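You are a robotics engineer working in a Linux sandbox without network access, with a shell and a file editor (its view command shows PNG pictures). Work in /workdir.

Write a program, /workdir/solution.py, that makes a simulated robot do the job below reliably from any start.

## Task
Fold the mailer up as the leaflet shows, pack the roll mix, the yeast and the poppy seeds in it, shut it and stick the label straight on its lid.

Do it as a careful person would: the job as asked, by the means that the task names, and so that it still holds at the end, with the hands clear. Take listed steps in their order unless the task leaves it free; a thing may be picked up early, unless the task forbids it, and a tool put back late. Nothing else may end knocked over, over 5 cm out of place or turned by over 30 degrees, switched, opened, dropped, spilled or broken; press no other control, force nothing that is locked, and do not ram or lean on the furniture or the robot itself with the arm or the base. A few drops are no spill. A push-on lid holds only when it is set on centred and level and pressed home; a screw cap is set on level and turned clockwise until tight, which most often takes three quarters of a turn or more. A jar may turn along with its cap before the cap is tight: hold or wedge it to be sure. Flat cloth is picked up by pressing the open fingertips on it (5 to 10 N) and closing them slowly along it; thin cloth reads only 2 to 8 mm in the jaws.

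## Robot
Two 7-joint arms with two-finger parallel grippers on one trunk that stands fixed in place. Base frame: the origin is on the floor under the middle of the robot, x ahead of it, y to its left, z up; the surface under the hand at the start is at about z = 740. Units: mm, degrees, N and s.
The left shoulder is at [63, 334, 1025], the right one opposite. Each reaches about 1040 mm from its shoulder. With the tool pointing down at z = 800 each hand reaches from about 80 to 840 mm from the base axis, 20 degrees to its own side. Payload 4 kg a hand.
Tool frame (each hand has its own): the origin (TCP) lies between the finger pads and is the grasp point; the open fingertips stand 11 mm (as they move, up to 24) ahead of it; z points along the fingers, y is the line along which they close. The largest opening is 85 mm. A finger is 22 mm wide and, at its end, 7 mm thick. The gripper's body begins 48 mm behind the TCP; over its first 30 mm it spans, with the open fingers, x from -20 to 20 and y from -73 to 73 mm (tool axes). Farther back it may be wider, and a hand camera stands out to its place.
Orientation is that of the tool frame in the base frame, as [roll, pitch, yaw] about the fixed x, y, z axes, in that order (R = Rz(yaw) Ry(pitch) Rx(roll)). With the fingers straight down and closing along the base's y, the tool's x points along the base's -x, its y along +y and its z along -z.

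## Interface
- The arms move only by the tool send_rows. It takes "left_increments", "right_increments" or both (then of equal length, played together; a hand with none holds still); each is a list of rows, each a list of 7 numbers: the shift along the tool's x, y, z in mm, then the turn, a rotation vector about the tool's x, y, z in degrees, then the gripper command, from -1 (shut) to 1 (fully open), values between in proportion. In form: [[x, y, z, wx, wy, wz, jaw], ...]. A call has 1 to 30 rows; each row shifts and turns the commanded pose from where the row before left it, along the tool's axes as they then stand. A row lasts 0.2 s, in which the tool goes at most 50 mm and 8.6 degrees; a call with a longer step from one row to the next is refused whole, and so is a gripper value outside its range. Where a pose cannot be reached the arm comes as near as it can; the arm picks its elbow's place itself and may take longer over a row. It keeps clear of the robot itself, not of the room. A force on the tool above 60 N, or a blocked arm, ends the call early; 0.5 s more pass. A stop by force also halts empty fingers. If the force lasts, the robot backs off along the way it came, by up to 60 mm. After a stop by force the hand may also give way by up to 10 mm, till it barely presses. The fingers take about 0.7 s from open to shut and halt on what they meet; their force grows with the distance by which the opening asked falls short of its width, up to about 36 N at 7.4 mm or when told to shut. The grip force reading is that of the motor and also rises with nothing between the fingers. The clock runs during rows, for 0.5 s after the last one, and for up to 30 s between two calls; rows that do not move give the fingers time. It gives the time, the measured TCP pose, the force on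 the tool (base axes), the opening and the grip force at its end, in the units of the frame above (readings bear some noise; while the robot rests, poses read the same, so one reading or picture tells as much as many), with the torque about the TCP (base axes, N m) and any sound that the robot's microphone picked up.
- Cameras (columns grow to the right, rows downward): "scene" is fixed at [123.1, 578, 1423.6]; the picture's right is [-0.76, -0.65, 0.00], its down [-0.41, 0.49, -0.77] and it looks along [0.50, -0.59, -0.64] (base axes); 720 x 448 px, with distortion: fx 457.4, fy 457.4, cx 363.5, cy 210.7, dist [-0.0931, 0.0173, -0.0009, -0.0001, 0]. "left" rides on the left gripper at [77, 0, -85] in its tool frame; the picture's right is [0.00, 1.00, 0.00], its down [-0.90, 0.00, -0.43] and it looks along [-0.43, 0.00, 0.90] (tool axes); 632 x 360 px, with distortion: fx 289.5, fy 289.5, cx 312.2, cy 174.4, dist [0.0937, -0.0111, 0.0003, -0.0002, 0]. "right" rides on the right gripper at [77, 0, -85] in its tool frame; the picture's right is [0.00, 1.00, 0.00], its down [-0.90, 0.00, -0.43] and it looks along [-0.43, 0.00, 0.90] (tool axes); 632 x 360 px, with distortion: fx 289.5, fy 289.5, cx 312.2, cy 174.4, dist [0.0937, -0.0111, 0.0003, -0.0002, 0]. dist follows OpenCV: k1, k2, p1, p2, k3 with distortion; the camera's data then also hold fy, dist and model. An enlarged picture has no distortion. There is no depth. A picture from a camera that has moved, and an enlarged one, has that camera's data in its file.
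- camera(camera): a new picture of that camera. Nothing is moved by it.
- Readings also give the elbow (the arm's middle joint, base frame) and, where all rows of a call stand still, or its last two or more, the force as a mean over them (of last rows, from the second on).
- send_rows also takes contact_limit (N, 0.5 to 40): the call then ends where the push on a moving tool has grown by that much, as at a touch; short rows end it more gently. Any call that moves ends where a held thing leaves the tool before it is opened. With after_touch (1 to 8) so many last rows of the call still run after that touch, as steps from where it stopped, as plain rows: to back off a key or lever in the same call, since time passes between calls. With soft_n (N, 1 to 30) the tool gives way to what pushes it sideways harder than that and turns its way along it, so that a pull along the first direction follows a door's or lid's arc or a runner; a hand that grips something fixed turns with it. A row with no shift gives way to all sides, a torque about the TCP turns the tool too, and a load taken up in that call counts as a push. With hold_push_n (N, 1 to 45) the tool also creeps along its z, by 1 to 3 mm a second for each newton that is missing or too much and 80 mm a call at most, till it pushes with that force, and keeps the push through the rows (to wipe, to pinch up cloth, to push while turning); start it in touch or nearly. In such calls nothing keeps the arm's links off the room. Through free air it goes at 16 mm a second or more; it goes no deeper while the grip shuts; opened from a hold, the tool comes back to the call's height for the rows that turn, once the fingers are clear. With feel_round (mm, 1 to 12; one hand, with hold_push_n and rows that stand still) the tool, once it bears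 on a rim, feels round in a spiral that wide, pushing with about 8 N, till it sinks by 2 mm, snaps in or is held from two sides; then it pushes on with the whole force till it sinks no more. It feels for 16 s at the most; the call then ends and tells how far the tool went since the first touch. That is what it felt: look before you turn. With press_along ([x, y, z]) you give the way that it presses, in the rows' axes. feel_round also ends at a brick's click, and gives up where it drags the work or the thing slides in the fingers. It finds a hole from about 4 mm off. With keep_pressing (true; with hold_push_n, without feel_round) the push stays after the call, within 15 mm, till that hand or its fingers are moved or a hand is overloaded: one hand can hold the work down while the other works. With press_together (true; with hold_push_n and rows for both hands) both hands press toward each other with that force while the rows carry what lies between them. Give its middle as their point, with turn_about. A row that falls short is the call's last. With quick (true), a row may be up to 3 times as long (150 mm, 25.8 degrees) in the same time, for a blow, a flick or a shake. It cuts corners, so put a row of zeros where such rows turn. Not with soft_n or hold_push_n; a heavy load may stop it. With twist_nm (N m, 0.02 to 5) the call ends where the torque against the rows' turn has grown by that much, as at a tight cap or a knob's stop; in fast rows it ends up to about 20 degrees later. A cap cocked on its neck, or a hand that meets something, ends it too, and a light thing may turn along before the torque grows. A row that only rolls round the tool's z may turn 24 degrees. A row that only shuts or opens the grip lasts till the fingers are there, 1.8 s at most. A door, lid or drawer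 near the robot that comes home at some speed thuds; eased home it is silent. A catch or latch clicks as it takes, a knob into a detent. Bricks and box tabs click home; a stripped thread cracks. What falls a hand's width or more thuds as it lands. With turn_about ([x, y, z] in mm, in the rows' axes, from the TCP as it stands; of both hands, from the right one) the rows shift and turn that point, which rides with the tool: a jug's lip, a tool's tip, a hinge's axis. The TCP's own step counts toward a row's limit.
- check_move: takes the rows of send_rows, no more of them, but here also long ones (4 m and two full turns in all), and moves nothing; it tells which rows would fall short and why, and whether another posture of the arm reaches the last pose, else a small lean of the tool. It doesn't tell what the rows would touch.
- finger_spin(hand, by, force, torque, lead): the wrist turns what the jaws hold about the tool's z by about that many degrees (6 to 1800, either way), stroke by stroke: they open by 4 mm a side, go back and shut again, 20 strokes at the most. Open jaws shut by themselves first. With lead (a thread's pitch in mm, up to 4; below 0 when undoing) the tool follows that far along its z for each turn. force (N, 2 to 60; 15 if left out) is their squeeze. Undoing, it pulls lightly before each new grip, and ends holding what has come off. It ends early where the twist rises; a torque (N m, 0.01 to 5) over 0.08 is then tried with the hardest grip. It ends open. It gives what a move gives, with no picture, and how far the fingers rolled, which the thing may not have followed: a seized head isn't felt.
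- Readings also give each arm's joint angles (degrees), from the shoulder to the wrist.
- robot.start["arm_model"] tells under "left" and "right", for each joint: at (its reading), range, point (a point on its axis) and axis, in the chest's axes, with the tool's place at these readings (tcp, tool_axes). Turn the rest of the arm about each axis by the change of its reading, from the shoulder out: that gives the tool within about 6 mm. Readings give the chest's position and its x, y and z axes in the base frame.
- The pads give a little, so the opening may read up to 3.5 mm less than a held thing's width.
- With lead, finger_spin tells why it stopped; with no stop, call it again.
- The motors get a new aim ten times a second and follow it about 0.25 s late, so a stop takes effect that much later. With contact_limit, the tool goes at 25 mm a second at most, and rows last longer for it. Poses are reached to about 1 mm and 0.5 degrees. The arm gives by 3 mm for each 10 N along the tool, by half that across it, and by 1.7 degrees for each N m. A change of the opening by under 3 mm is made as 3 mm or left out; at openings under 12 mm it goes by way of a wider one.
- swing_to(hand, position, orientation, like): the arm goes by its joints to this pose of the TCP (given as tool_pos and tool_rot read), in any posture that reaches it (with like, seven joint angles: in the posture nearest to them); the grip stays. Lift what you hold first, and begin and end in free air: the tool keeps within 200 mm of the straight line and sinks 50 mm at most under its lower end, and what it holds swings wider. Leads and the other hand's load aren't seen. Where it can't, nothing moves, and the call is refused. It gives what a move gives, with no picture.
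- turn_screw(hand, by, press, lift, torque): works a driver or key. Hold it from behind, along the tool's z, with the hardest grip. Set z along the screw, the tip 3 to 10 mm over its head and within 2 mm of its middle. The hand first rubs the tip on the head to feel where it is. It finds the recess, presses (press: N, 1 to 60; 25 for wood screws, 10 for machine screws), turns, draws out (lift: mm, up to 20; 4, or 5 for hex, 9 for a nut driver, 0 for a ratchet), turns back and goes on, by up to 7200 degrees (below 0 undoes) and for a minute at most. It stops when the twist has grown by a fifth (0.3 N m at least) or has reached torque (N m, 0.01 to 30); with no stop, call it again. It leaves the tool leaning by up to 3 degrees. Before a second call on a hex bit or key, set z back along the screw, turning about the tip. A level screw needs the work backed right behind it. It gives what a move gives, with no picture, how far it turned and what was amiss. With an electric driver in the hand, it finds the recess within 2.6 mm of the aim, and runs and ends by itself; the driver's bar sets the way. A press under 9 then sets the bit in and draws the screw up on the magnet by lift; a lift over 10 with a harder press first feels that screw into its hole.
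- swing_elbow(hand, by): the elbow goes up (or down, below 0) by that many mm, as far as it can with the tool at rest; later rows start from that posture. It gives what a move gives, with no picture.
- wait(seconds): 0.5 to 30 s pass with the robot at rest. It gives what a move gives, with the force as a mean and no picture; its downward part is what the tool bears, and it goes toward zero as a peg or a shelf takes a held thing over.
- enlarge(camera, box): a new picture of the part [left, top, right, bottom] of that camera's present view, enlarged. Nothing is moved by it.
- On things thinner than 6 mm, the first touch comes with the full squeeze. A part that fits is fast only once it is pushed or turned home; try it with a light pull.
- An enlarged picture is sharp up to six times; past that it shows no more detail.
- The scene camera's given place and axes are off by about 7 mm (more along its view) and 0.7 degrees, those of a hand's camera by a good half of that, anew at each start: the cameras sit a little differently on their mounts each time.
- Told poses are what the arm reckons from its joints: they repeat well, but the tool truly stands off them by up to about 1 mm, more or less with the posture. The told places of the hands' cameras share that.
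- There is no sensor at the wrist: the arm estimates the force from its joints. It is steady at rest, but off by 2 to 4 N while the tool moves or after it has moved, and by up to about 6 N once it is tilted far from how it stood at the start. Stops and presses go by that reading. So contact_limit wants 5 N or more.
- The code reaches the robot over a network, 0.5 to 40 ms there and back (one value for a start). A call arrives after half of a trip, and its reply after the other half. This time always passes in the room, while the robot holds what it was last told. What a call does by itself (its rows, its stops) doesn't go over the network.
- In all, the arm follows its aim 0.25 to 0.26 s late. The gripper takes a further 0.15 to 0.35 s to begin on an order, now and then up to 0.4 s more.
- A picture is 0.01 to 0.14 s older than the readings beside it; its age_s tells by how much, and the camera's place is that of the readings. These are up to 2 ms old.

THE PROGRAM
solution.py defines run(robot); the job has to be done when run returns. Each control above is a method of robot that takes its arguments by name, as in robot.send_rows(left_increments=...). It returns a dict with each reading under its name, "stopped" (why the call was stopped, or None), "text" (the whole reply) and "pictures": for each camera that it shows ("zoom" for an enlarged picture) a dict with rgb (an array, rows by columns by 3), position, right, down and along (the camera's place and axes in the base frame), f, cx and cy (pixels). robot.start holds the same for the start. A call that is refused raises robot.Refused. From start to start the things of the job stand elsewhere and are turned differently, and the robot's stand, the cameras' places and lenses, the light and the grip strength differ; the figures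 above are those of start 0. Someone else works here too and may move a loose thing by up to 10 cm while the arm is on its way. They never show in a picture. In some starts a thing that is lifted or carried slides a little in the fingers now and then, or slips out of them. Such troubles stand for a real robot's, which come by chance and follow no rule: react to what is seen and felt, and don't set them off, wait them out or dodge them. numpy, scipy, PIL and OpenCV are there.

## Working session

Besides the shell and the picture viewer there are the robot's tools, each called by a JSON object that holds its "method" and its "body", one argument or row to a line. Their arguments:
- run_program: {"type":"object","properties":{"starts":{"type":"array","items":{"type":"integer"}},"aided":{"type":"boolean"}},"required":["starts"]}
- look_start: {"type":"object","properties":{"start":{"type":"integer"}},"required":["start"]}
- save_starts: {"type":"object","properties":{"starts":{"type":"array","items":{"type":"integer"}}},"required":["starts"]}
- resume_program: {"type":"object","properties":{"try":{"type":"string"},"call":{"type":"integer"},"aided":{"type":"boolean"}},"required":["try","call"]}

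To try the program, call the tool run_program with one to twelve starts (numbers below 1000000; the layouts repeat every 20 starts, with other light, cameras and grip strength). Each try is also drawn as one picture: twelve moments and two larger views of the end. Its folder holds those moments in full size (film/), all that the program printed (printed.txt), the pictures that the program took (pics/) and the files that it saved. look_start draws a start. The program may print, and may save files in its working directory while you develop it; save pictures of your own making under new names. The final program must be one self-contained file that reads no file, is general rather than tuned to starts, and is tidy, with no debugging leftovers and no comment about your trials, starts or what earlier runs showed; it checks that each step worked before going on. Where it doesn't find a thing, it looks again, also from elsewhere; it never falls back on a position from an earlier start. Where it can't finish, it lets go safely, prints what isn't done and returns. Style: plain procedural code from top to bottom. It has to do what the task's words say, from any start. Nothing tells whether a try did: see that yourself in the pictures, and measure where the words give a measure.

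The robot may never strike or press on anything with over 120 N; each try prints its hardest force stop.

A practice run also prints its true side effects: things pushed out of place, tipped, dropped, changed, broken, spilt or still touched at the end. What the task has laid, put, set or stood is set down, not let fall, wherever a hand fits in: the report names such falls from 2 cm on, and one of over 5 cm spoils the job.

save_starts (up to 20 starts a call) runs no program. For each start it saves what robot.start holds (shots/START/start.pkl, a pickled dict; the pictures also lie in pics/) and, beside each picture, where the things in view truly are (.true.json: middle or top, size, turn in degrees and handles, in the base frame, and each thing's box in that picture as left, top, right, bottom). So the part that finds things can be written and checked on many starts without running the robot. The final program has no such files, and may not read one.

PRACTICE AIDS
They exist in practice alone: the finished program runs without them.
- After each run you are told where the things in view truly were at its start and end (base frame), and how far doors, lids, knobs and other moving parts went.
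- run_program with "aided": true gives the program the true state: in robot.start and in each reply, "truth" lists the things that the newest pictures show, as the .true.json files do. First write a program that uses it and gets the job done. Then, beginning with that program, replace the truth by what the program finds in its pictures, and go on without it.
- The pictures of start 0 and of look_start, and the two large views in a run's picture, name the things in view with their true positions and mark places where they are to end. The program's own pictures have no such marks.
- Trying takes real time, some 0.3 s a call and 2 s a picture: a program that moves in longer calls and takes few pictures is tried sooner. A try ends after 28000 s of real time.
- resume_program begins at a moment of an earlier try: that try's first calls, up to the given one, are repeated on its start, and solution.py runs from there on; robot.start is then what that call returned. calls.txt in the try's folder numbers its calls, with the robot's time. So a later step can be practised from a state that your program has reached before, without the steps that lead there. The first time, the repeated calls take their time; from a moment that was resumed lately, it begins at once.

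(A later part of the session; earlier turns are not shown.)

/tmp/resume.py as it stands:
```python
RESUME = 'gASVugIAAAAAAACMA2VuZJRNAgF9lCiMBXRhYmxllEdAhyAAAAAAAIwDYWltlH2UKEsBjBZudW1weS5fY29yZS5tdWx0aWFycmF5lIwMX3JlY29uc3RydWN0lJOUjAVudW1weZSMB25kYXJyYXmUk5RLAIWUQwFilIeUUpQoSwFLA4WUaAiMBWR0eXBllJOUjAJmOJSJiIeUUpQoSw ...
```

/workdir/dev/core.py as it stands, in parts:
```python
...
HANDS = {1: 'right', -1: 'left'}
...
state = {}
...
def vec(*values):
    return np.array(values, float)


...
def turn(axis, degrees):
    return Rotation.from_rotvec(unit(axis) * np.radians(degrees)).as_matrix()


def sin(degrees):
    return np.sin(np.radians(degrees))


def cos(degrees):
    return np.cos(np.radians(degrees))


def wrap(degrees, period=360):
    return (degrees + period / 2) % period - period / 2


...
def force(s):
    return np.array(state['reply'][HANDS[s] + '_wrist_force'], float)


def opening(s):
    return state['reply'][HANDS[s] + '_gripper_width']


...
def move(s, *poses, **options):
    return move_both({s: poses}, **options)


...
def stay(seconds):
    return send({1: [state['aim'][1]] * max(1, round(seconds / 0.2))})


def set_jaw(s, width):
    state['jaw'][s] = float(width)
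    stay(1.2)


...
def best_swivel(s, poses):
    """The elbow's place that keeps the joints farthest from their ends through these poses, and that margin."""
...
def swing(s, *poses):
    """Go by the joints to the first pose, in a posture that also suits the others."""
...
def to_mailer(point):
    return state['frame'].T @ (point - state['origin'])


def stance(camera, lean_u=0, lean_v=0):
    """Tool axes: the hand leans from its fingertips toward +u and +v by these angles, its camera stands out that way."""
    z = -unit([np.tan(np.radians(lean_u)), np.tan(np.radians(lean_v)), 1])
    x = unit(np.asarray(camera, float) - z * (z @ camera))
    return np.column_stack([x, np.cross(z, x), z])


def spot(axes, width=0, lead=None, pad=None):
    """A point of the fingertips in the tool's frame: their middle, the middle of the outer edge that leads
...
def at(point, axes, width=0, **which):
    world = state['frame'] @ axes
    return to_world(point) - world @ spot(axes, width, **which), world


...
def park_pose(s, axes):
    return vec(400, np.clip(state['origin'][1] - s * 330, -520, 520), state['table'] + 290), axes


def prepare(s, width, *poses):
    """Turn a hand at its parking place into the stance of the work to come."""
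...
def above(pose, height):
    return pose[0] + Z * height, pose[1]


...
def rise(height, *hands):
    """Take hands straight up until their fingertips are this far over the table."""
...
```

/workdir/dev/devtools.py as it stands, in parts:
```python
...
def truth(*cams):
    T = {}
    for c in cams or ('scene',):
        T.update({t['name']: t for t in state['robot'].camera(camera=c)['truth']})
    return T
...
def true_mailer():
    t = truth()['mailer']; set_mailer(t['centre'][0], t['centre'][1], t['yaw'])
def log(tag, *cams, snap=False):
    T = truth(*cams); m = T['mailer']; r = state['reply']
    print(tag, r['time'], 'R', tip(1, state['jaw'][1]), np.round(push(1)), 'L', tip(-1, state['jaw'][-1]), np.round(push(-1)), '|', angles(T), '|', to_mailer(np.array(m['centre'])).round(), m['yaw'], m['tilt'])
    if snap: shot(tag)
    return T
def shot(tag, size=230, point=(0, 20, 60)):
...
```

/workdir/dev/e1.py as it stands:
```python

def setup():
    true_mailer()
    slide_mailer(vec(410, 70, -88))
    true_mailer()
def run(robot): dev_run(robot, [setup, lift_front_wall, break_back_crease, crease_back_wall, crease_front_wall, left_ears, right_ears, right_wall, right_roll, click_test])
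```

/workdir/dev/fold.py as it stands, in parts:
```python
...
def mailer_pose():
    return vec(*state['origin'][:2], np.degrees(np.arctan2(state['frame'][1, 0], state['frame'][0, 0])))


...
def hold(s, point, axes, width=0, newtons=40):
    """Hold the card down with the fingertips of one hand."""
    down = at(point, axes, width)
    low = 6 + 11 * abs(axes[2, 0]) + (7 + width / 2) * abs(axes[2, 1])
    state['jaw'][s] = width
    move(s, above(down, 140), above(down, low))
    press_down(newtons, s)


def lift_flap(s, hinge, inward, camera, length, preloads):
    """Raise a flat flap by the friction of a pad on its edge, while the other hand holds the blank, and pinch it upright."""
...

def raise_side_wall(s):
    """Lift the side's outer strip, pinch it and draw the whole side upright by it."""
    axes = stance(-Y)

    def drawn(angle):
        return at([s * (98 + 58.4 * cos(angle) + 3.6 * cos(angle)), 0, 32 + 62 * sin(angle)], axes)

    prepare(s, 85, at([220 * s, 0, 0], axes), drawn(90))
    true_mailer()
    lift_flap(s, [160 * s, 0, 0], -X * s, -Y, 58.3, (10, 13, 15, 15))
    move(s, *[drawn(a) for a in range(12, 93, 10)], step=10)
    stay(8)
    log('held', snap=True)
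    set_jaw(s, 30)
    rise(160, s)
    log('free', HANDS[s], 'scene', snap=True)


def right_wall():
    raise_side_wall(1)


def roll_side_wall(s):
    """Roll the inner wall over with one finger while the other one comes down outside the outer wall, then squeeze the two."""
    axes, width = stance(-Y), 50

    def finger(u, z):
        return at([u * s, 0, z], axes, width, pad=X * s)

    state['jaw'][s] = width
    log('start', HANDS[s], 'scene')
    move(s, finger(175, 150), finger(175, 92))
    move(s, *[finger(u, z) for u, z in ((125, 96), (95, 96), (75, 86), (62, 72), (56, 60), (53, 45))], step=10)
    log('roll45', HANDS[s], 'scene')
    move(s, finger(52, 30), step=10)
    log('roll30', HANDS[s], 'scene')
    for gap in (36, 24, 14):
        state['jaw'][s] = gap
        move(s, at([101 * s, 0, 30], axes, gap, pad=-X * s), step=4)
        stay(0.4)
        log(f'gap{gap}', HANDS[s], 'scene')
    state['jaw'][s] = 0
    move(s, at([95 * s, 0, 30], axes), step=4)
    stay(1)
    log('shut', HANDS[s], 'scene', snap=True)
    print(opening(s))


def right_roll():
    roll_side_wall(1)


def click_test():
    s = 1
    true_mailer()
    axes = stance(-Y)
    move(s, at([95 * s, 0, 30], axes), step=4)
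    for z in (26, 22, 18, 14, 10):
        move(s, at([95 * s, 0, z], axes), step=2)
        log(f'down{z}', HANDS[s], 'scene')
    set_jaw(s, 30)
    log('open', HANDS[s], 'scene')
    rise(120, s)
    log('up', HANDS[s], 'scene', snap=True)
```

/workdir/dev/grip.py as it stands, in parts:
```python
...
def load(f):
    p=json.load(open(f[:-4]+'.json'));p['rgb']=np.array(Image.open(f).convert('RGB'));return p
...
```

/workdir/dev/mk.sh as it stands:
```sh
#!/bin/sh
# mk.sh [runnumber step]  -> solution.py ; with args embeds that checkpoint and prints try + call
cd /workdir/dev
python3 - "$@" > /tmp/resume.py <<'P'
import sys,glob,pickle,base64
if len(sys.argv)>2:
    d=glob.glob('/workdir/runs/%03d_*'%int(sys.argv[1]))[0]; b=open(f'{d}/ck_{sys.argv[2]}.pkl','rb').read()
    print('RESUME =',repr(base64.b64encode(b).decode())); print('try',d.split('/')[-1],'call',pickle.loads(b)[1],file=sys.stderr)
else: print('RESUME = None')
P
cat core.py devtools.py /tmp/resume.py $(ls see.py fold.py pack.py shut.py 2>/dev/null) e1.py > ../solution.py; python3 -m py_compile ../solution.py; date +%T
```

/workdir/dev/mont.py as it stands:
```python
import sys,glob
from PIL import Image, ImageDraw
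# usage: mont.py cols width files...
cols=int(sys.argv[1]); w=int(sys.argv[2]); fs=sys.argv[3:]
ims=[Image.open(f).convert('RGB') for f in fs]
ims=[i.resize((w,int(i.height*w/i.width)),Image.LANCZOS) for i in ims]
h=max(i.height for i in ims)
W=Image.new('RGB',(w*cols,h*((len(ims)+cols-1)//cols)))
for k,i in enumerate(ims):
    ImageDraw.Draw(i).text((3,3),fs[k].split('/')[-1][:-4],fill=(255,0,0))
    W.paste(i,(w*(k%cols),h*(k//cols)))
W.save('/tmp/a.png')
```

View /tmp/a.png

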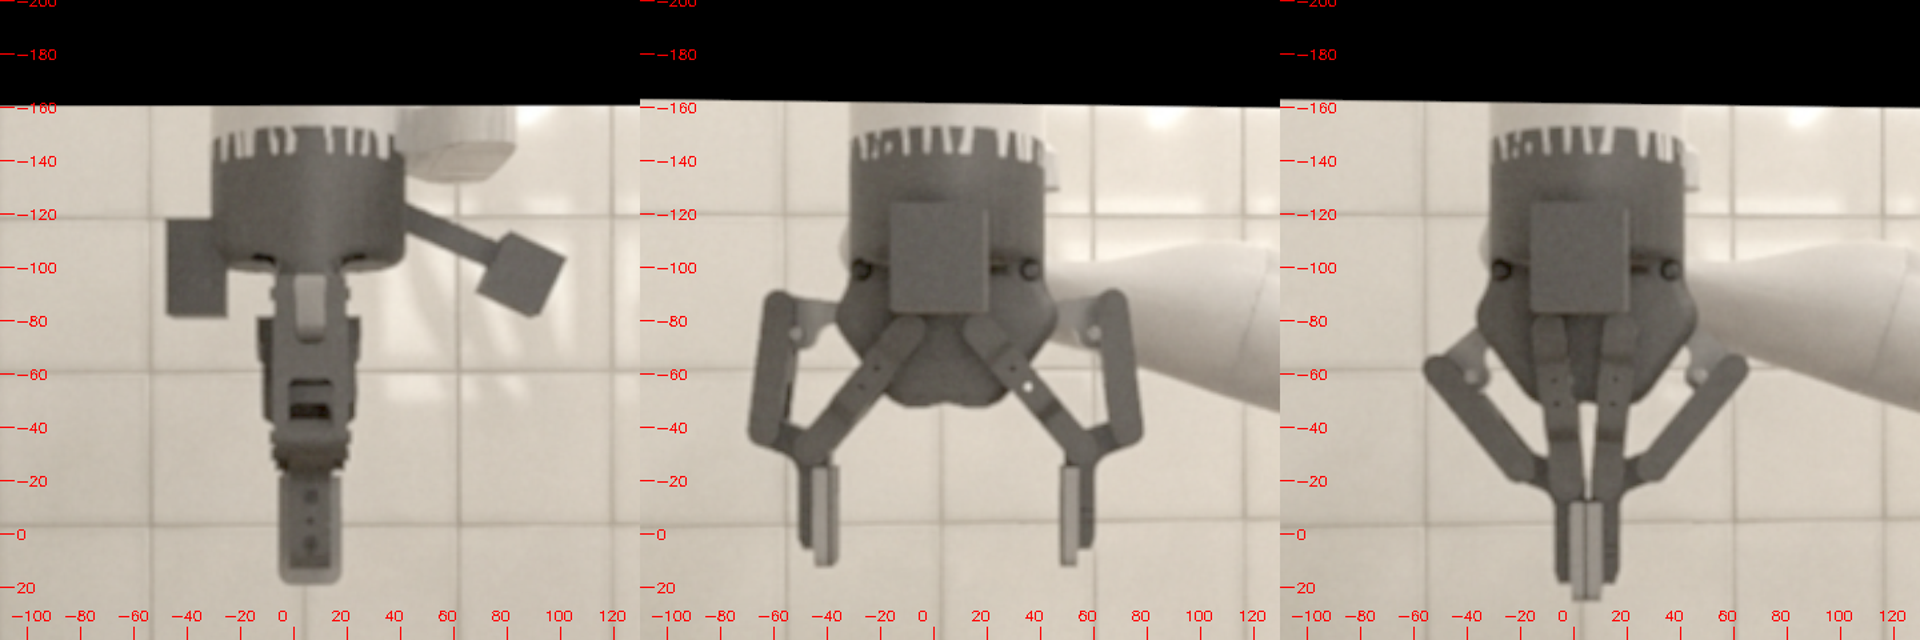

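```bash
cd /workdir; python3 - <<'E'
p='/workdir/dev/fold.py'; t=open(p).read()
a=t.index("    for gap in (36, 24, 14):"); b=t.index('def right_roll')
t=t[:a]+'''    for gap in (36, 24, 14):
        state['jaw'][s] = gap
        move(s, at([100.5 * s, 0, 30], axes, gap, pad=-X * s), step=4)
        stay(0.4)
        log(f'gap{gap}', HANDS[s], 'scene')


def click_side_wall(s):
    """Lean the hand along the wall, which the jaws guide, until its palm presses the wall's top and the tabs snap into their slots."""
    axes = stance(-Y, 0, -40)
    move(s, at([95 * s, 30, 24], axes), step=8, angle=6)
    log('leant', HANDS[s], 'scene')
    set_jaw(s, 10)
    log('guide', HANDS[s], 'scene')
    print(opening(s))
    for z in (20, 16, 12, 8, 4, 0):
        move(s, at([95 * s, 30, z], axes), step=2)
        log(f'down{z}', HANDS[s], 'scene')
        if force(s)[2] > 38:
            break
    shot('pressed')
    move(s, at([95 * s, 30, 24], axes), step=8)
    set_jaw(s, 30)
    log('open', HANDS[s], 'scene')
    move(s, at([95 * s, 0, 100], stance(-Y, 0, -20)))
    log('up', HANDS[s], 'scene', snap=True)


'''+t[b:t.index('def click_test')]+'''def right_click():
    click_side_wall(1)
'''
open(p,'w').write(t)
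E
sed -i 's/click_test\])/right_click])/' dev/e1.py; dev/mk.sh 33 right_wall
```

```text
22:27:31try 033_start1 call 191
```

{"method": "resume_program", "body": {
  "try": "033_start1",
  "call": 191,
  "aided": true
}}

```text
start 1: the program ran to its end; ended at 374 s after 85 calls; force stops 0; side effects: kit box is still touched; picture: runs/035_start1/film.png
truly, at the start (base frame, mm): mailer middle [401.0, 103.0, 741.0], turned -104.0 degrees; roll mix middle [614.0, 396.0, 756.0], turned -65.0 degrees; mailer inside top [405.0, 102.0, 743.0], turned -104.0 degrees; yeast middle [407.0, 440.0, 750.0], turned -83.0 degrees; poppy seeds middle [559.0, 270.0, 750.0], turned 98.0 degrees; label middle [534.0, -235.0, 815.0], turned -78.0 degrees; mailer right back ear middle [456.0, -36.0, 741.0], turned to 0.0 degrees (shut 90.0, open 0.0); mailer right lid wing middle [546.0, -44.0, 741.0], turned to 0.0 degrees (shut 90.0, open 0.0); mailer right wall top middle [363.0, -53.0, 741.0], turned to 0.0 degrees (shut 90.0, open 0.0); mailer right outer wall middle [370.0, -21.0, 741.0], turned to -0.0 degrees (shut 90.0, open 0.0); mailer right inner wall middle [355.0, -84.0, 741.0], turned to 0.0 degrees (shut 90.0, open 0.0); label feeder middle [569.0, -227.0, 777.0], turned -78.0 degrees; mailer back wall middle [486.0, 82.0, 741.0], turned to -0.0 degrees (shut 90.0, open 0.0); mailer lid middle [570.0, 61.0, 741.0], turned to -0.0 degrees (shut 90.0, open 0.0); mailer right front ear middle [288.0, 6.0, 741.0], turned to -0.0 degrees (shut 90.0, open 0.0); mailer left inner wall middle [446.0, 289.0, 741.0], turned to 0.0 degrees (shut 90.0, open 0.0)
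truly, at the end (base frame, mm): mailer middle [420.0, 74.0, 741.0], turned -92.0 degrees; roll mix middle [614.0, 396.0, 756.0], turned -65.0 degrees; mailer inside top [424.0, 74.0, 743.0], turned -92.0 degrees; yeast middle [407.0, 440.0, 750.0], turned -83.0 degrees; poppy seeds middle [559.0, 270.0, 750.0], turned 98.0 degrees; label middle [534.0, -235.0, 815.0], turned -78.0 degrees; mailer left front ear middle [384.0, 179.0, 772.0], turned to 70.2 degrees (shut 90.0, open 0.0); mailer left back ear middle [461.0, 176.0, 772.0], turned to 72.0 degrees (shut 90.0, open 0.0); mailer right inner wall middle [417.0, -35.0, 803.0], turned to 75.9 degrees (shut 90.0, open 0.0); mailer left outer wall middle [423.0, 202.0, 742.0], turned to 0.5 degrees (shut 90.0, open 0.0); mailer front wall middle [357.0, 76.0, 770.0], turned to 82.2 degrees (shut 90.0, open 0.0); mailer right wall top middle [416.0, -61.0, 790.0], turned to 32.1 degrees (shut 90.0, open 0.0); mailer back wall middle [483.0, 72.0, 770.0], turned to 82.2 degrees (shut 90.0, open 0.0); mailer right front ear middle [380.0, -24.0, 772.0], turned to 80.4 degrees (shut 90.0, open 0.0); mailer right lid wing middle [491.0, -36.0, 857.0], turned to 0.3 degrees (shut 90.0, open 0.0); mailer right outer wall middle [417.0, -43.0, 764.0], turned to 50.5 degrees (shut 90.0, open 0.0)
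truly, parts that move: mailer right back ear turns from 90 (shut) to 0 (open) degrees: 0 at the start, -62.5 to 122.2 on the way, 89.5 at the end; mailer right lid wing turns from 90 (shut) to 0 (open) degrees: 0 at the start, 0 to 0.4 on the way, 0.3 at the end; mailer right wall top turns from 90 (shut) to 0 (open) degrees: 0 at the start, -2.4 to 58.1 on the way, 32.1 at the end; mailer right outer wall turns from 90 (shut) to 0 (open) degrees: -0 at the start, -0.1 to 90.5 on the way, 50.5 at the end; mailer right inner wall turns from 90 (shut) to 0 (open) degrees: 0 at the start, 0 to 127.4 on the way, 75.9 at the end; mailer back wall turns from 90 (shut) to 0 (open) degrees: -0 at the start, -0 to 157.6 on the way, 82.2 at the end; mailer lid turns from 90 (shut) to 0 (open) degrees: -0 at the start, -0.4 to 6.2 on the way, 0.7 at the end; mailer right front ear turns from 90 (shut) to 0 (open) degrees: -0 at the start, -30.8 to 123 on the way, 80.4 at the end
 30.8] [0. 0. 0.] L [-48.4  -0.5   4.7] [  0.  -0. -42.] | BW=78 FW=78 LBE=72 LFE=70 RBE=89 RFE=89 RIW=117 ROW=88 RWT=9 | [-1.  1.  1.] -94.0 0
gap36 351.6 R [76.1  0.6 29.1] [12. -1.  2.] L [-48.2  -0.5   4.7] [ -0.  -0. -42.] | BW=78 FW=78 LBE=72 LFE=70 RBE=89 RFE=89 RIW=126 ROW=88 RWT=-2 | [-1.  1.  1.] -94.0 0
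gap24 353.4 R [79.2 -0.2 27.6] [16. -1.  4.] L [-46.   -0.8   4.7] [ -3.   1. -41.] | BW=78 FW=78 LBE=72 LFE=70 RBE=89 RFE=89 RIW=126 ROW=88 RWT=-2 | [2. 0. 1.] -94.0 0
gap14 355.3 R [83.1 -0.6 26.7] [19. -3.  7.] L [-43.2  -1.1   4.7] [ -8.   1. -40.] | BW=79 FW=79 LBE=72 LFE=70 RBE=89 RFE=89 RIW=127 ROW=88 RWT=-2 | [6. 0. 1.] -94.0 0
leant 357.4 R [95.1 25.2 26.7] [-5. 11. -6.] L [-43.4   2.6   4.6] [ -8.  -3. -37.] | BW=80 FW=80 LBE=72 LFE=70 RBE=90 RFE=90 RIW=126 ROW=90 RWT=35 | [6. 9. 1.] -90.0 0
guide 359.1 R [98.7 26.9 26.4] [-7.  8. -6.] L [-43.8   2.8   4.6] [ -7.  -3. -38.] | BW=81 FW=81 LBE=72 LFE=70 RBE=90 RFE=90 RIW=123 ROW=90 RWT=49 | [6. 9. 1.] -89.0 0
14.8
down20 360.1 R [99.3 27.5 26. ] [ -9.   9. -12.] L [-44.    2.8   4.6] [ -7.  -3. -37.] | BW=81 FW=81 LBE=72 LFE=70 RBE=90 RFE=90 RIW=122 ROW=90 RWT=52 | [6. 9. 1.] -89.0 0
down16 361.0 R [99.6 29.4 22.9] [-11.   7. -14.] L [-44.    2.8   4.6] [ -7.  -3. -37.] | BW=81 FW=81 LBE=72 LFE=70 RBE=90 RFE=90 RIW=122 ROW=90 RWT=54 | [6. 9. 1.] -89.0 0
down12 362.0 R [99.8 30.  20.8] [-11.   5. -17.] L [-44.1   2.9   4.6] [ -7.  -3. -37.] | BW=82 FW=82 LBE=72 LFE=70 RBE=90 RFE=90 RIW=122 ROW=90 RWT=56 | [6. 9. 1.] -89.0 0
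down8 362.9 R [99.9 30.  20.5] [-13.   7. -27.] L [-44.1   2.9   4.6] [ -7.  -4. -37.] | BW=82 FW=82 LBE=72 LFE=70 RBE=90 RFE=90 RIW=121 ROW=90 RWT=57 | [6. 9. 1.] -89.0 0
down4 363.9 R [99.8 30.3 14.9] [-13.   7. -26.] L [-44.3   2.9   4.7] [ -7.  -3. -38.] | BW=82 FW=82 LBE=72 LFE=70 RBE=90 RFE=90 RIW=122 ROW=90 RWT=57 | [ 6. 10.  1.] -89.0 0
down0 364.8 R [99.6 30.3 14.7] [-16.   7. -32.] L [-44.4   2.9   4.6] [ -6.  -3. -38.] | BW=82 FW=82 LBE=72 LFE=70 RBE=90 RFE=90 RIW=120 ROW=90 RWT=58 | [ 5. 10.  1.] -89.0 0
  ! 368.2 ['stopped in row 3 (right hand): the held thing left the tool; the commanded pose is now the measured one']
open 371.3 R [94.7 29.6 24.5] [-1.  1.  2.] L [-45.8   1.9   4.7] [ -2.  -1. -42.] | BW=82 FW=82 LBE=72 LFE=70 RBE=90 RFE=90 RIW=115 ROW=90 RWT=47 | [ 2. 11.  1.] -92.0 0
up 373.6 R [ 94.7  -1.4 100.7] [-1. -0.  3.] L [-45.8   1.9   4.7] [ -2.  -1. -41.] | BW=82 FW=82 LBE=72 LFE=70 RFE=80 RIW=76 ROW=50 RWT=32 | [ 2. 11.  1.] -92.0 0
real 216
```

```bash
cd /workdir; head -14 runs/035_start1/printed.txt | cut -c1-220; python3 dev/mont.py 2 800 runs/035_start1/s*.png
```

```text
flap -0.1 [-15.4   0.6  -4.4] 313.1 R [139.9   0.6  54.4] [-5.  0. -6.] L [-47.6  -1.    4.4] [  8.  -1. -42.] | BW=87 FW=86 LBE=72 LFE=70 RBE=71 RFE=71 RIW=61 RWT=8 | [0. 0. 1.] -94.0 0
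up80 321.0 R [151.4   0.7  32.4] [-2. -0.  2.] L [-47.6  -1.    4.6] [ -1.  -0. -41.] | BW=87 FW=86 LBE=72 LFE=70 RBE=71 RFE=71 RIW=66 ROW=4 RWT=12 | [-0.  1.  1.] -94.0 0
pinched 324.7 R [162.    0.8  30.2] [-4.  1.  1.] L [-47.6  -1.    4.6] [ -1.  -0. -41.] | BW=87 FW=86 LBE=72 LFE=70 RBE=71 RFE=71 RIW=74 ROW=5 RWT=11 | [-0.  1.  1.] -94.0 0
2.8
held 337.9 R [96.4  0.9 91.1] [-4. -2. 10.] L [-48.1  -0.7   5.5] [ -1.  -0. -42.] | BW=78 FW=78 LBE=72 LFE=70 RFE=90 ROW=90 RWT=-2 | [-1.  1.  3.] -94.0 1
free 342.4 R [ 96.7   1.6 160.3] [ 0. -1.  2.] L [-48.3  -0.5   4.7] [ -0.  -0. -42.] | BW=78 FW=78 LBE=72 LFE=70 RIW=24 | [-1.  1.  1.] -94.0 0
start 342.4 R [ 96.7   1.6 162.9] [ 0. -1.  2.] L [-48.3  -0.5   4.7] [ -0.  -0. -42.] | BW=78 FW=78 LBE=72 LFE=70 RIW=24 | [-1.  1.  1.] -94.0 0
roll45 348.3 R [77.3  0.1 46. ] [ 0. -1. -2.] L [-48.4  -0.5   4.7] [ -0.  -0. -41.] | BW=78 FW=78 LBE=72 LFE=70 RBE=90 RFE=90 RIW=104 ROW=90 RWT=12 | [-1.  1.  1.] -94.0 0
roll30 349.2 R [76.6  0.5 30.8] [0. 0. 0.] L [-48.4  -0.5   4.7] [  0.  -0. -42.] | BW=78 FW=78 LBE=72 LFE=70 RBE=89 RFE=89 RIW=117 ROW=88 RWT=9 | [-1.  1.  1.] -94.0 0
gap36 351.6 R [76.1  0.6 29.1] [12. -1.  2.] L [-48.2  -0.5   4.7] [ -0.  -0. -42.] | BW=78 FW=78 LBE=72 LFE=70 RBE=89 RFE=89 RIW=126 ROW=88 RWT=-2 | [-1.  1.  1.] -94.0 0
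gap24 353.4 R [79.2 -0.2 27.6] [16. -1.  4.] L [-46.   -0.8   4.7] [ -3.   1. -41.] | BW=78 FW=78 LBE=72 LFE=70 RBE=89 RFE=89 RIW=126 ROW=88 RWT=-2 | [2. 0. 1.] -94.0 0
gap14 355.3 R [83.1 -0.6 26.7] [19. -3.  7.] L [-43.2  -1.1   4.7] [ -8.   1. -40.] | BW=79 FW=79 LBE=72 LFE=70 RBE=89 RFE=89 RIW=127 ROW=88 RWT=-2 | [6. 0. 1.] -94.0 0
leant 357.4 R [95.1 25.2 26.7] [-5. 11. -6.] L [-43.4   2.6   4.6] [ -8.  -3. -37.] | BW=80 FW=80 LBE=72 LFE=70 RBE=90 RFE=90 RIW=126 ROW=90 RWT=35 | [6. 9. 1.] -90.0 0
guide 359.1 R [98.7 26.9 26.4] [-7.  8. -6.] L [-43.8   2.8   4.6] [ -7.  -3. -38.] | BW=81 FW=81 LBE=72 LFE=70 RBE=90 RFE=90 RIW=123 ROW=90 RWT=49 | [6. 9. 1.] -89.0 0
```

View /tmp/a.png

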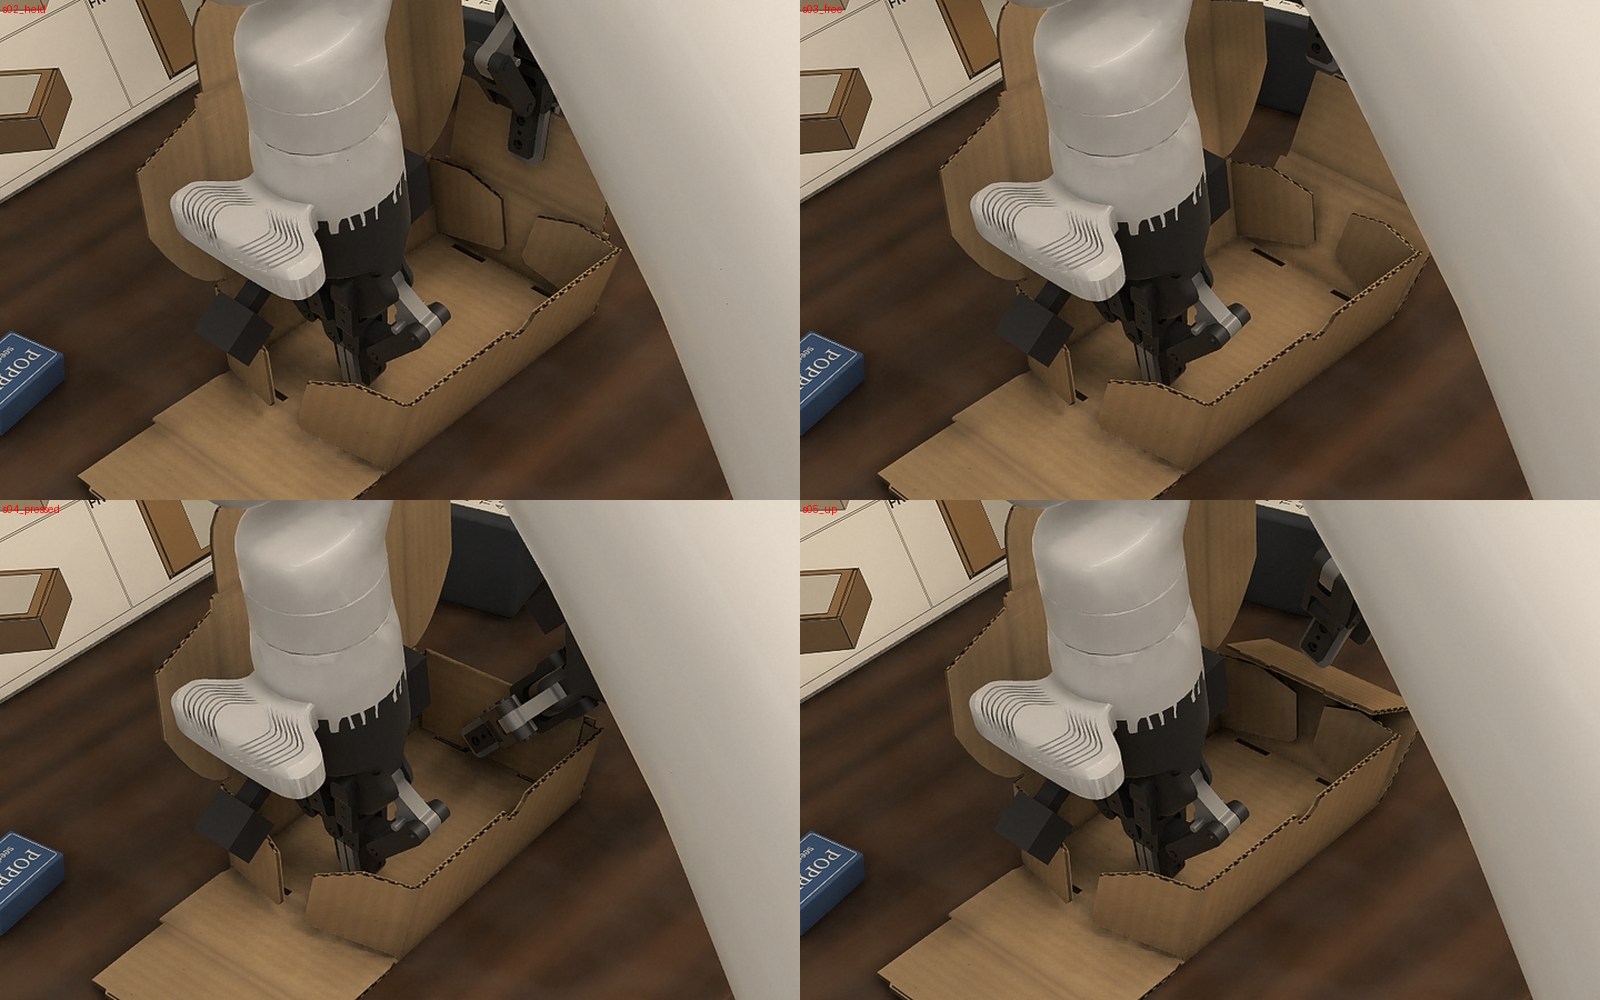

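```bash
cd /workdir
python3 - <<'E'
p='/workdir/dev/fold.py'; t=open(p).read()
t=t.replace('''def roll_side_wall(s):''','''def nudge_walls(s):
    """Push the front wall and the lid upright, so that the ears stand low enough for the side to roll over them."""
    axes = stance(-Y)
    state['jaw'][s] = 0
    move(s, at([65 * s, -105, 160], axes), at([65 * s, -105, 45], axes))
    move(s, at([65 * s, -55, 45], axes, lead=Y), step=10)
    log('front', HANDS[s], 'scene')
    move(s, at([65 * s, -95, 45], axes), at([65 * s, -95, 120], axes), at([60 * s, -10, 255], axes),
         at([55 * s, 140, 255], axes), at([55 * s, 140, 200], axes))
    move(s, at([55 * s, 48, 200], axes, lead=-Y), step=15)
    log('back', HANDS[s], 'scene')
    move(s, at([55 * s, 100, 200], axes), at([55 * s, 100, 255], axes), at([150 * s, 0, 255], axes))


def roll_side_wall(s):''')
t=t.replace('''    state['jaw'][s] = width
    log('start', HANDS[s], 'scene')''','''    nudge_walls(s)
    state['jaw'][s] = width
    log('start', HANDS[s], 'scene')''')
open(p,'w').write(t)
E
dev/mk.sh 35 right_roll
```

```text
22:47:54try 035_start1 call 221
```

{"method": "resume_program", "body": {
  "try": "035_start1",
  "call": 221,
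  "aided": true
}}

```text
start 1: the program ran to its end; ended at 386 s after 67 calls; force stops 0; side effects: kit box is still touched; picture: runs/036_start1/film.png
truly, at the start (base frame, mm): mailer middle [401.0, 103.0, 741.0], turned -104.0 degrees; roll mix middle [614.0, 396.0, 756.0], turned -65.0 degrees; mailer inside top [405.0, 102.0, 743.0], turned -104.0 degrees; yeast middle [407.0, 440.0, 750.0], turned -83.0 degrees; poppy seeds middle [559.0, 270.0, 750.0], turned 98.0 degrees; label middle [534.0, -235.0, 815.0], turned -78.0 degrees; mailer right back ear middle [456.0, -36.0, 741.0], turned to 0.0 degrees (shut 90.0, open 0.0); mailer right lid wing middle [546.0, -44.0, 741.0], turned to 0.0 degrees (shut 90.0, open 0.0); mailer right wall top middle [363.0, -53.0, 741.0], turned to 0.0 degrees (shut 90.0, open 0.0); mailer right outer wall middle [370.0, -21.0, 741.0], turned to -0.0 degrees (shut 90.0, open 0.0); mailer right inner wall middle [355.0, -84.0, 741.0], turned to 0.0 degrees (shut 90.0, open 0.0); label feeder middle [569.0, -227.0, 777.0], turned -78.0 degrees; mailer back wall middle [486.0, 82.0, 741.0], turned to -0.0 degrees (shut 90.0, open 0.0); mailer lid middle [570.0, 61.0, 741.0], turned to -0.0 degrees (shut 90.0, open 0.0); mailer right front ear middle [288.0, 6.0, 741.0], turned to -0.0 degrees (shut 90.0, open 0.0); mailer left inner wall middle [446.0, 289.0, 741.0], turned to 0.0 degrees (shut 90.0, open 0.0)
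truly, at the end (base frame, mm): mailer middle [412.0, 75.0, 741.0], turned -92.0 degrees; roll mix middle [614.0, 396.0, 756.0], turned -65.0 degrees; mailer inside top [416.0, 75.0, 743.0], turned -92.0 degrees; yeast middle [407.0, 440.0, 750.0], turned -83.0 degrees; poppy seeds middle [559.0, 270.0, 750.0], turned 98.0 degrees; label middle [534.0, -235.0, 815.0], turned -78.0 degrees; mailer left front ear middle [381.0, 180.0, 770.0], turned to 70.2 degrees (shut 90.0, open 0.0); mailer left back ear middle [451.0, 177.0, 770.0], turned to 72.0 degrees (shut 90.0, open 0.0); mailer right wall top middle [409.0, -20.0, 800.0], turned to 82.3 degrees (shut 90.0, open 0.0); mailer left outer wall middle [417.0, 203.0, 742.0], turned to 0.1 degrees (shut 90.0, open 0.0); mailer right lid wing middle [470.0, -35.0, 858.0], turned to 0.3 degrees (shut 90.0, open 0.0); mailer front wall middle [353.0, 77.0, 770.0], turned to 88.0 degrees (shut 90.0, open 0.0); mailer back wall middle [472.0, 73.0, 771.0], turned to 88.1 degrees (shut 90.0, open 0.0); mailer right inner wall middle [409.0, -16.0, 772.0], turned to 97.0 degrees (shut 90.0, open 0.0); mailer right outer wall middle [409.0, -23.0, 771.0], turned to 89.5 degrees (shut 90.0, open 0.0); mailer right front ear middle [375.0, -19.0, 770.0], turned to 89.5 degrees (shut 90.0, open 0.0)
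truly, parts that move: mailer right back ear turns from 90 (shut) to 0 (open) degrees: 0 at the start, 0 to 90.1 on the way, 89.5 at the end; mailer right lid wing turns from 90 (shut) to 0 (open) degrees: 0 at the start, 0 to 0.3 on the way, 0.3 at the end; mailer right wall top turns from 90 (shut) to 0 (open) degrees: 0 at the start, -2.4 to 85 on the way, 82.3 at the end; mailer right outer wall turns from 90 (shut) to 0 (open) degrees: -0 at the start, -0 to 90.5 on the way, 89.5 at the end; mailer right inner wall turns from 90 (shut) to 0 (open) degrees: 0 at the start, 0 to 129.9 on the way, 97 at the end; mailer back wall turns from 90 (shut) to 0 (open) degrees: -0 at the start, -0 to 88.2 on the way, 88.1 at the end; mailer lid turns from 90 (shut) to 0 (open) degrees: -0 at the start, -0 to 9.2 on the way, 1.1 at the end; mailer right front ear turns from 90 (shut) to 0 (open) degrees: -0 at the start, -0 to 90.1 on the way, 89.5 at the end
.  1.] -94.0 0
gap36 362.5 R [80.3  1.  28.3] [ 5. -2.  9.] L [-48.1  -0.6   4.6] [ -0.  -0. -41.] | BW=87 FW=87 LBE=72 LFE=70 RBE=89 RFE=89 RIW=128 ROW=84 RWT=-2 | [-1.  1.  1.] -94.0 0
gap24 364.4 R [80.5  0.2 27.5] [13. -3. 13.] L [-47.8  -0.7   4.6] [ -0.   1. -41.] | BW=87 FW=87 LBE=72 LFE=70 RBE=89 RFE=89 RIW=128 ROW=84 RWT=-2 | [-1.  1.  2.] -94.0 0
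gap14 366.2 R [83.5 -0.1 27.3] [17. -3. 13.] L [-44.9  -0.6   5. ] [ -6.   1. -40.] | BW=87 FW=87 LBE=72 LFE=70 RBE=89 RFE=89 RIW=128 ROW=84 RWT=-2 | [2. 0. 2.] -94.0 0
  ! 368.8 ['stopped in row 7 (right hand): the held thing left the tool; the commanded pose is now the measured one']
leant 369.8 R [94.5 27.5 25.5] [-1.  4. -1.] L [-45.    0.5   4.8] [ -1.   2. -45.] | BW=88 FW=87 LBE=72 LFE=70 RBE=90 RFE=90 RIW=128 ROW=90 RWT=41 | [4. 4. 1.] -93.0 0
guide 372.1 R [96.5 28.  24.5] [-3.  4.  0.] L [-45.    0.5   4.8] [ -1.   1. -45.] | BW=88 FW=87 LBE=72 LFE=70 RBE=90 RFE=90 RIW=124 ROW=90 RWT=51 | [4. 4. 1.] -93.0 0
12.0
down20 373.1 R [96.9 28.4 23.5] [-6.  5. -6.] L [-45.    0.5   4.8] [ -1.   1. -45.] | BW=88 FW=87 LBE=72 LFE=70 RBE=90 RFE=90 RIW=123 ROW=90 RWT=53 | [4. 4. 1.] -93.0 0
down16 374.1 R [97.3 29.5 19.4] [-5.  1. -5.] L [-45.    0.5   4.8] [ -4.   1. -45.] | BW=88 FW=87 LBE=72 LFE=70 RBE=90 RFE=90 RIW=122 ROW=90 RWT=55 | [4. 4. 1.] -93.0 0
down12 375.0 R [97.1 30.5 16.1] [-4. -0. -6.] L [-45.1   0.5   4.8] [ -3.   0. -44.] | BW=88 FW=87 LBE=72 LFE=70 RBE=90 RFE=90 RIW=121 ROW=90 RWT=56 | [4. 4. 1.] -93.0 0
  ! 376.9 ['stopped in row 2 (right hand): the held thing left the tool; the commanded pose is now the measured one']
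down8 377.8 R [95.6 30.8 13.5] [ -4.   1. -12.] L [-46.1   0.6   4.8] [  1.   1. -44.] | BW=88 FW=87 LBE=72 LFE=70 RBE=90 RFE=90 RIW=105 ROW=90 RWT=75 | [2. 3. 1.] -92.0 0
  ! 378.7 ['heard: click, click']
down4 378.7 R [95.5 30.3 12.5] [ -5.   3. -20.] L [-46.1   0.5   4.8] [  1.   2. -44.] | BW=88 FW=88 LBE=72 LFE=70 RBE=90 RFE=90 RIW=100 ROW=90 RWT=80 | [2. 3. 1.] -92.0 0
down0 379.7 R [95.3 30.6 12. ] [ -6.   3. -27.] L [-46.1   0.5   4.8] [  1.   2. -44.] | BW=88 FW=88 LBE=72 LFE=70 RBE=90 RFE=90 RIW=96 ROW=90 RWT=85 | [2. 3. 1.] -92.0 0
open 383.1 R [95.2 28.9 23.1] [-1. -0.  3.] L [-46.1   0.6   4.8] [  1.   2. -45.] | BW=88 FW=88 LBE=72 LFE=70 RBE=90 RFE=90 RIW=97 ROW=90 RWT=82 | [2. 3. 1.] -92.0 0
up 385.5 R [96.1 -0.9 98.9] [ 1. -1.  3.] L [-46.1   0.6   4.8] [  1.   2. -45.] | BW=88 FW=88 LBE=72 LFE=70 RFE=90 RIW=97 ROW=90 RWT=82 | [2. 3. 1.] -92.0 0
real 104
```

```bash
cd /workdir
python3 - <<'E'
import json,glob
f=sorted(glob.glob('/workdir/shots/1/*scene*.true.json')+glob.glob('/workdir/shots/1/pics/*scene*.true.json'))[0]
d=json.load(open(f)); d=d if isinstance(d,list) else d.get('things',d)
for t in d:
    if not t['name'].startswith('mailer ') or 'inside' in t['name']: print(t)
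E
```

```text
{'name': 'mailer', 'centre': [401.0, 103.0, 741.0], 'size': [196.0, 118.0, 3.0], 'yaw': -104.0, 'tilt': 0, 'foot_top_z': [740.0, 743.0], 'box': [377, 213, 510, 295]}
{'name': 'roll mix', 'centre': [614.0, 396.0, 756.0], 'size': [100.0, 52.0, 32.0], 'yaw': -65.0, 'tilt': 0, 'foot_top_z': [740.0, 772.0], 'box': [195, 246, 256, 307]}
{'name': 'mailer inside', 'top': [405.0, 102.0, 743.0], 'size': [152.0, 91.0], 'yaw': -104.0}
{'name': 'yeast', 'centre': [407.0, 440.0, 750.0], 'size': [60.0, 40.0, 20.0], 'yaw': -83.0, 'tilt': 0, 'foot_top_z': [740.0, 760.0], 'box': [265, 339, 318, 390]}
{'name': 'poppy seeds', 'centre': [559.0, 270.0, 750.0], 'size': [60.0, 40.0, 20.0], 'yaw': 98.0, 'tilt': 0, 'foot_top_z': [740.0, 760.0], 'box': [287, 236, 328, 272]}
{'name': 'label', 'centre': [534.0, -235.0, 815.0], 'size': [95.0, 95.0, 0.0], 'yaw': -78.0, 'tilt': 0, 'foot_top_z': [814.0, 816.0], 'box': [459, 106, 516, 135]}
{'name': 'label feeder', 'centre': [569.0, -227.0, 777.0], 'size': [120.0, 118.0, 75.0], 'yaw': -78.0, 'tilt': 0, 'foot_top_z': [740.0, 815.0], 'box': [435, 101, 505, 164]}
```

```bash
cd /workdir; python3 - <<'E'
p='/workdir/dev/fold.py'; t=open(p).read()
t=t[:t.index('def raise_side_wall')]+'''def raise_side_wall(s):
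    """Lift the side's outer strip, pinch it and draw the whole side upright by it."""
    axes = stance(-Y)

    def drawn(angle):
        return at([s * (98 + 62 * cos(angle)), 0, 30 + 59 * sin(angle)], axes)

    prepare(s, 85, at([220 * s, 0, 0], axes), drawn(90), at([95 * s, 30, 12], stance(-Y, 0, -40)))
    true_mailer()
    lift_flap(s, [160 * s, 0, 0], -X * s, -Y, 58.3, (10, 13, 15, 15))
    move(s, *[drawn(a) for a in range(12, 93, 10)], step=12)
    stay(5)
    log('held')
    set_jaw(s, 30)
    rise(160, s)
    log('free', HANDS[s], 'scene')


def nudge_walls(s):
    """Push the front wall and the lid upright, so that the ears stand low enough for the side to roll over them."""
    axes = stance(-Y)
    state['jaw'][s] = 0
    move(s, at([65 * s, -105, 160], axes), at([65 * s, -105, 45], axes))
    move(s, at([65 * s, -55, 45], axes, lead=Y), step=10)
    move(s, at([65 * s, -95, 45], axes), at([65 * s, -95, 120], axes), at([60 * s, -10, 255], axes),
         at([55 * s, 140, 255], axes), at([55 * s, 140, 200], axes))
    move(s, at([55 * s, 44, 200], axes, lead=-Y), step=15)
    log('back', HANDS[s], 'scene')
    move(s, at([55 * s, 100, 200], axes), at([55 * s, 100, 255], axes), at([150 * s, 0, 255], axes))


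def roll_side_wall(s):
    """Roll the inner wall over with one finger while the other one comes down outside the outer wall."""
    axes = stance(-Y)
    state['jaw'][s] = 48
    move(s, at([175 * s, 0, 150], axes, 48, pad=X * s), at([175 * s, 0, 92], axes, 48, pad=X * s))
    move(s, *[at([u * s, 0, z], axes, 48, pad=X * s) for u, z in ((125, 96), (95, 96), (75, 88), (64, 76), (58, 64), (56, 54))], step=10)
    log('roll', HANDS[s], 'scene')
    for gap, height in ((42, 45), (34, 37), (24, 30), (14, 27)):
        state['jaw'][s] = gap
        move(s, at([102 * s, 0, height], axes, gap, pad=-X * s), step=3)
        log(f'gap{gap} {opening(s)}', HANDS[s], 'scene')


def click_side_wall(s):
    """Lean the hand along the wall, which the jaws guide, until its palm presses the wall's top and the tabs snap into their slots."""
    axes = stance(-Y, 0, -40)
    move(s, at([95 * s, 30, 22], axes), step=8, angle=6)
    log('leant', HANDS[s], 'scene')
    set_jaw(s, 10)
    free = force(s)
    for z in (16, 10, 5, 1, -3):
        move(s, at([95 * s, 30, z], axes), step=2)
        log(f'down{z} {opening(s)}', HANDS[s], 'scene')
        if (force(s) - free)[2] > 28:
            break
    state['jaw'][s] = 24
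    move(s, at([95 * s, 30, 20], axes), step=5)
    move(s, at([95 * s, 0, 110], stance(-Y, 0, -20)))
    log('up', HANDS[s], 'scene', snap=True)


def right_wall():
    raise_side_wall(1)


def right_roll():
    nudge_walls(1)
    roll_side_wall(1)
    click_side_wall(1)


def left_wall():
    true_mailer()
    prepare(1, 0, at([45, 0, 0], stance(X, 15, 0)))
    rise(150, -1)
    move(-1, (park_pose(-1, None)[0], state['aim'][-1][1]))
    hold(1, [45, 0, 0], stance(X, 15, 0))
    raise_side_wall(-1)


def left_roll():
    roll_side_wall(-1)
    click_side_wall(-1)
    rise(150, 1)
'''
open(p,'w').write(t)
E
cat > dev/pack.py <<'E'


# ---------------------------------------------------------------- packing

# name: width between the jaws, height, whether the jaws close along its long side, its place in the mailer
PACKS = {'roll mix': (52, 32, False, (-25, 2)), 'yeast': (60, 20, True, (22, 26)), 'poppy seeds': (60, 20, True, (22, -22))}
PITCH = 15


def find_pack(name):
    t = truth('scene', 'left')[name]
    return vec(*t['centre'][:2]), t['yaw']


def pack_grip(name, middle, heading, lift=0):
    """The hand's pose on a pack that lies on the table, with its camera toward a heading."""
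    width, height = PACKS[name][:2]
    axes = turn(Z, heading) @ stance(X, PITCH, 0)
    return vec(*middle, state['table'] + height - 12 + lift) - axes @ spot(axes, width), axes


def put_in(name):
    width, height, lengthwise, (u, v) = PACKS[name]
    middle, yaw = find_pack(name)
    true_mailer()
    laid = at([u, v, 3 + height - 12], stance(-Y, 0, -PITCH), width)
    headings = [yaw + 90 * lengthwise + half for half in (0, 180)]
    home = mailer_pose()[2] - 90
    heading = max(headings, key=lambda h: min(20, best_swivel(-1, [pack_grip(name, middle, h, 100), pack_grip(name, middle, h), laid])[1]) - abs(wrap(h - home)) / 20)
    state['jaw'][-1] = 85
    rise(200, -1)
    swing(-1, pack_grip(name, middle, heading, 180), pack_grip(name, middle, heading), laid)
    move(-1, pack_grip(name, middle, heading, 40))
    move(-1, pack_grip(name, middle, heading), step=15)
    set_jaw(-1, width - 3)
    print(name, heading, opening(-1), state['reply']['left_grip_force'])
    move(-1, pack_grip(name, middle, heading, 10), step=5)
    move(-1, pack_grip(name, middle, heading, 80), step=25, carrying=True)
    print('lifted', force(-1))
    move(-1, above(laid, 77), step=30, carrying=True)
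    move(-1, above(laid, -2), step=10, contact_limit=6)
    log('laid')
    set_jaw(-1, width + 6)
    rise(60, -1)
    if name == 'roll mix':
        axes = stance(-Y, 0, -PITCH)
        state['jaw'][-1] = 0
        move(-1, at([22, 2, 60], axes))
        move(-1, at([22, 2, 16], axes), at([-14.5, 2, 16], axes), at([0, 2, 16], axes), step=10)
    rise(120, -1)
    T = log('packed', 'scene', 'left', snap=True)
    print(to_mailer(np.array(T[name]['centre'])), T[name]['yaw'], T[name]['tilt'])


def pack_all():
    move(1, (park_pose(1, None)[0], state['aim'][1][1]))
    for name in PACKS:
        put_in(name)
E
sed -i 's/right_click\])/left_wall, left_roll, pack_all])/' dev/e1.py; python3 - <<'E'
import pickle
p='/workdir/runs/036_start1/ck_end.pkl'; n,c,s=pickle.load(open(p,'rb')); pickle.dump(('left_wall',c,s),open('/workdir/runs/036_start1/ck_lw.pkl','wb'))
E
dev/mk.sh 36 lw
```

```text
22:56:13try 036_start1 call 288
```

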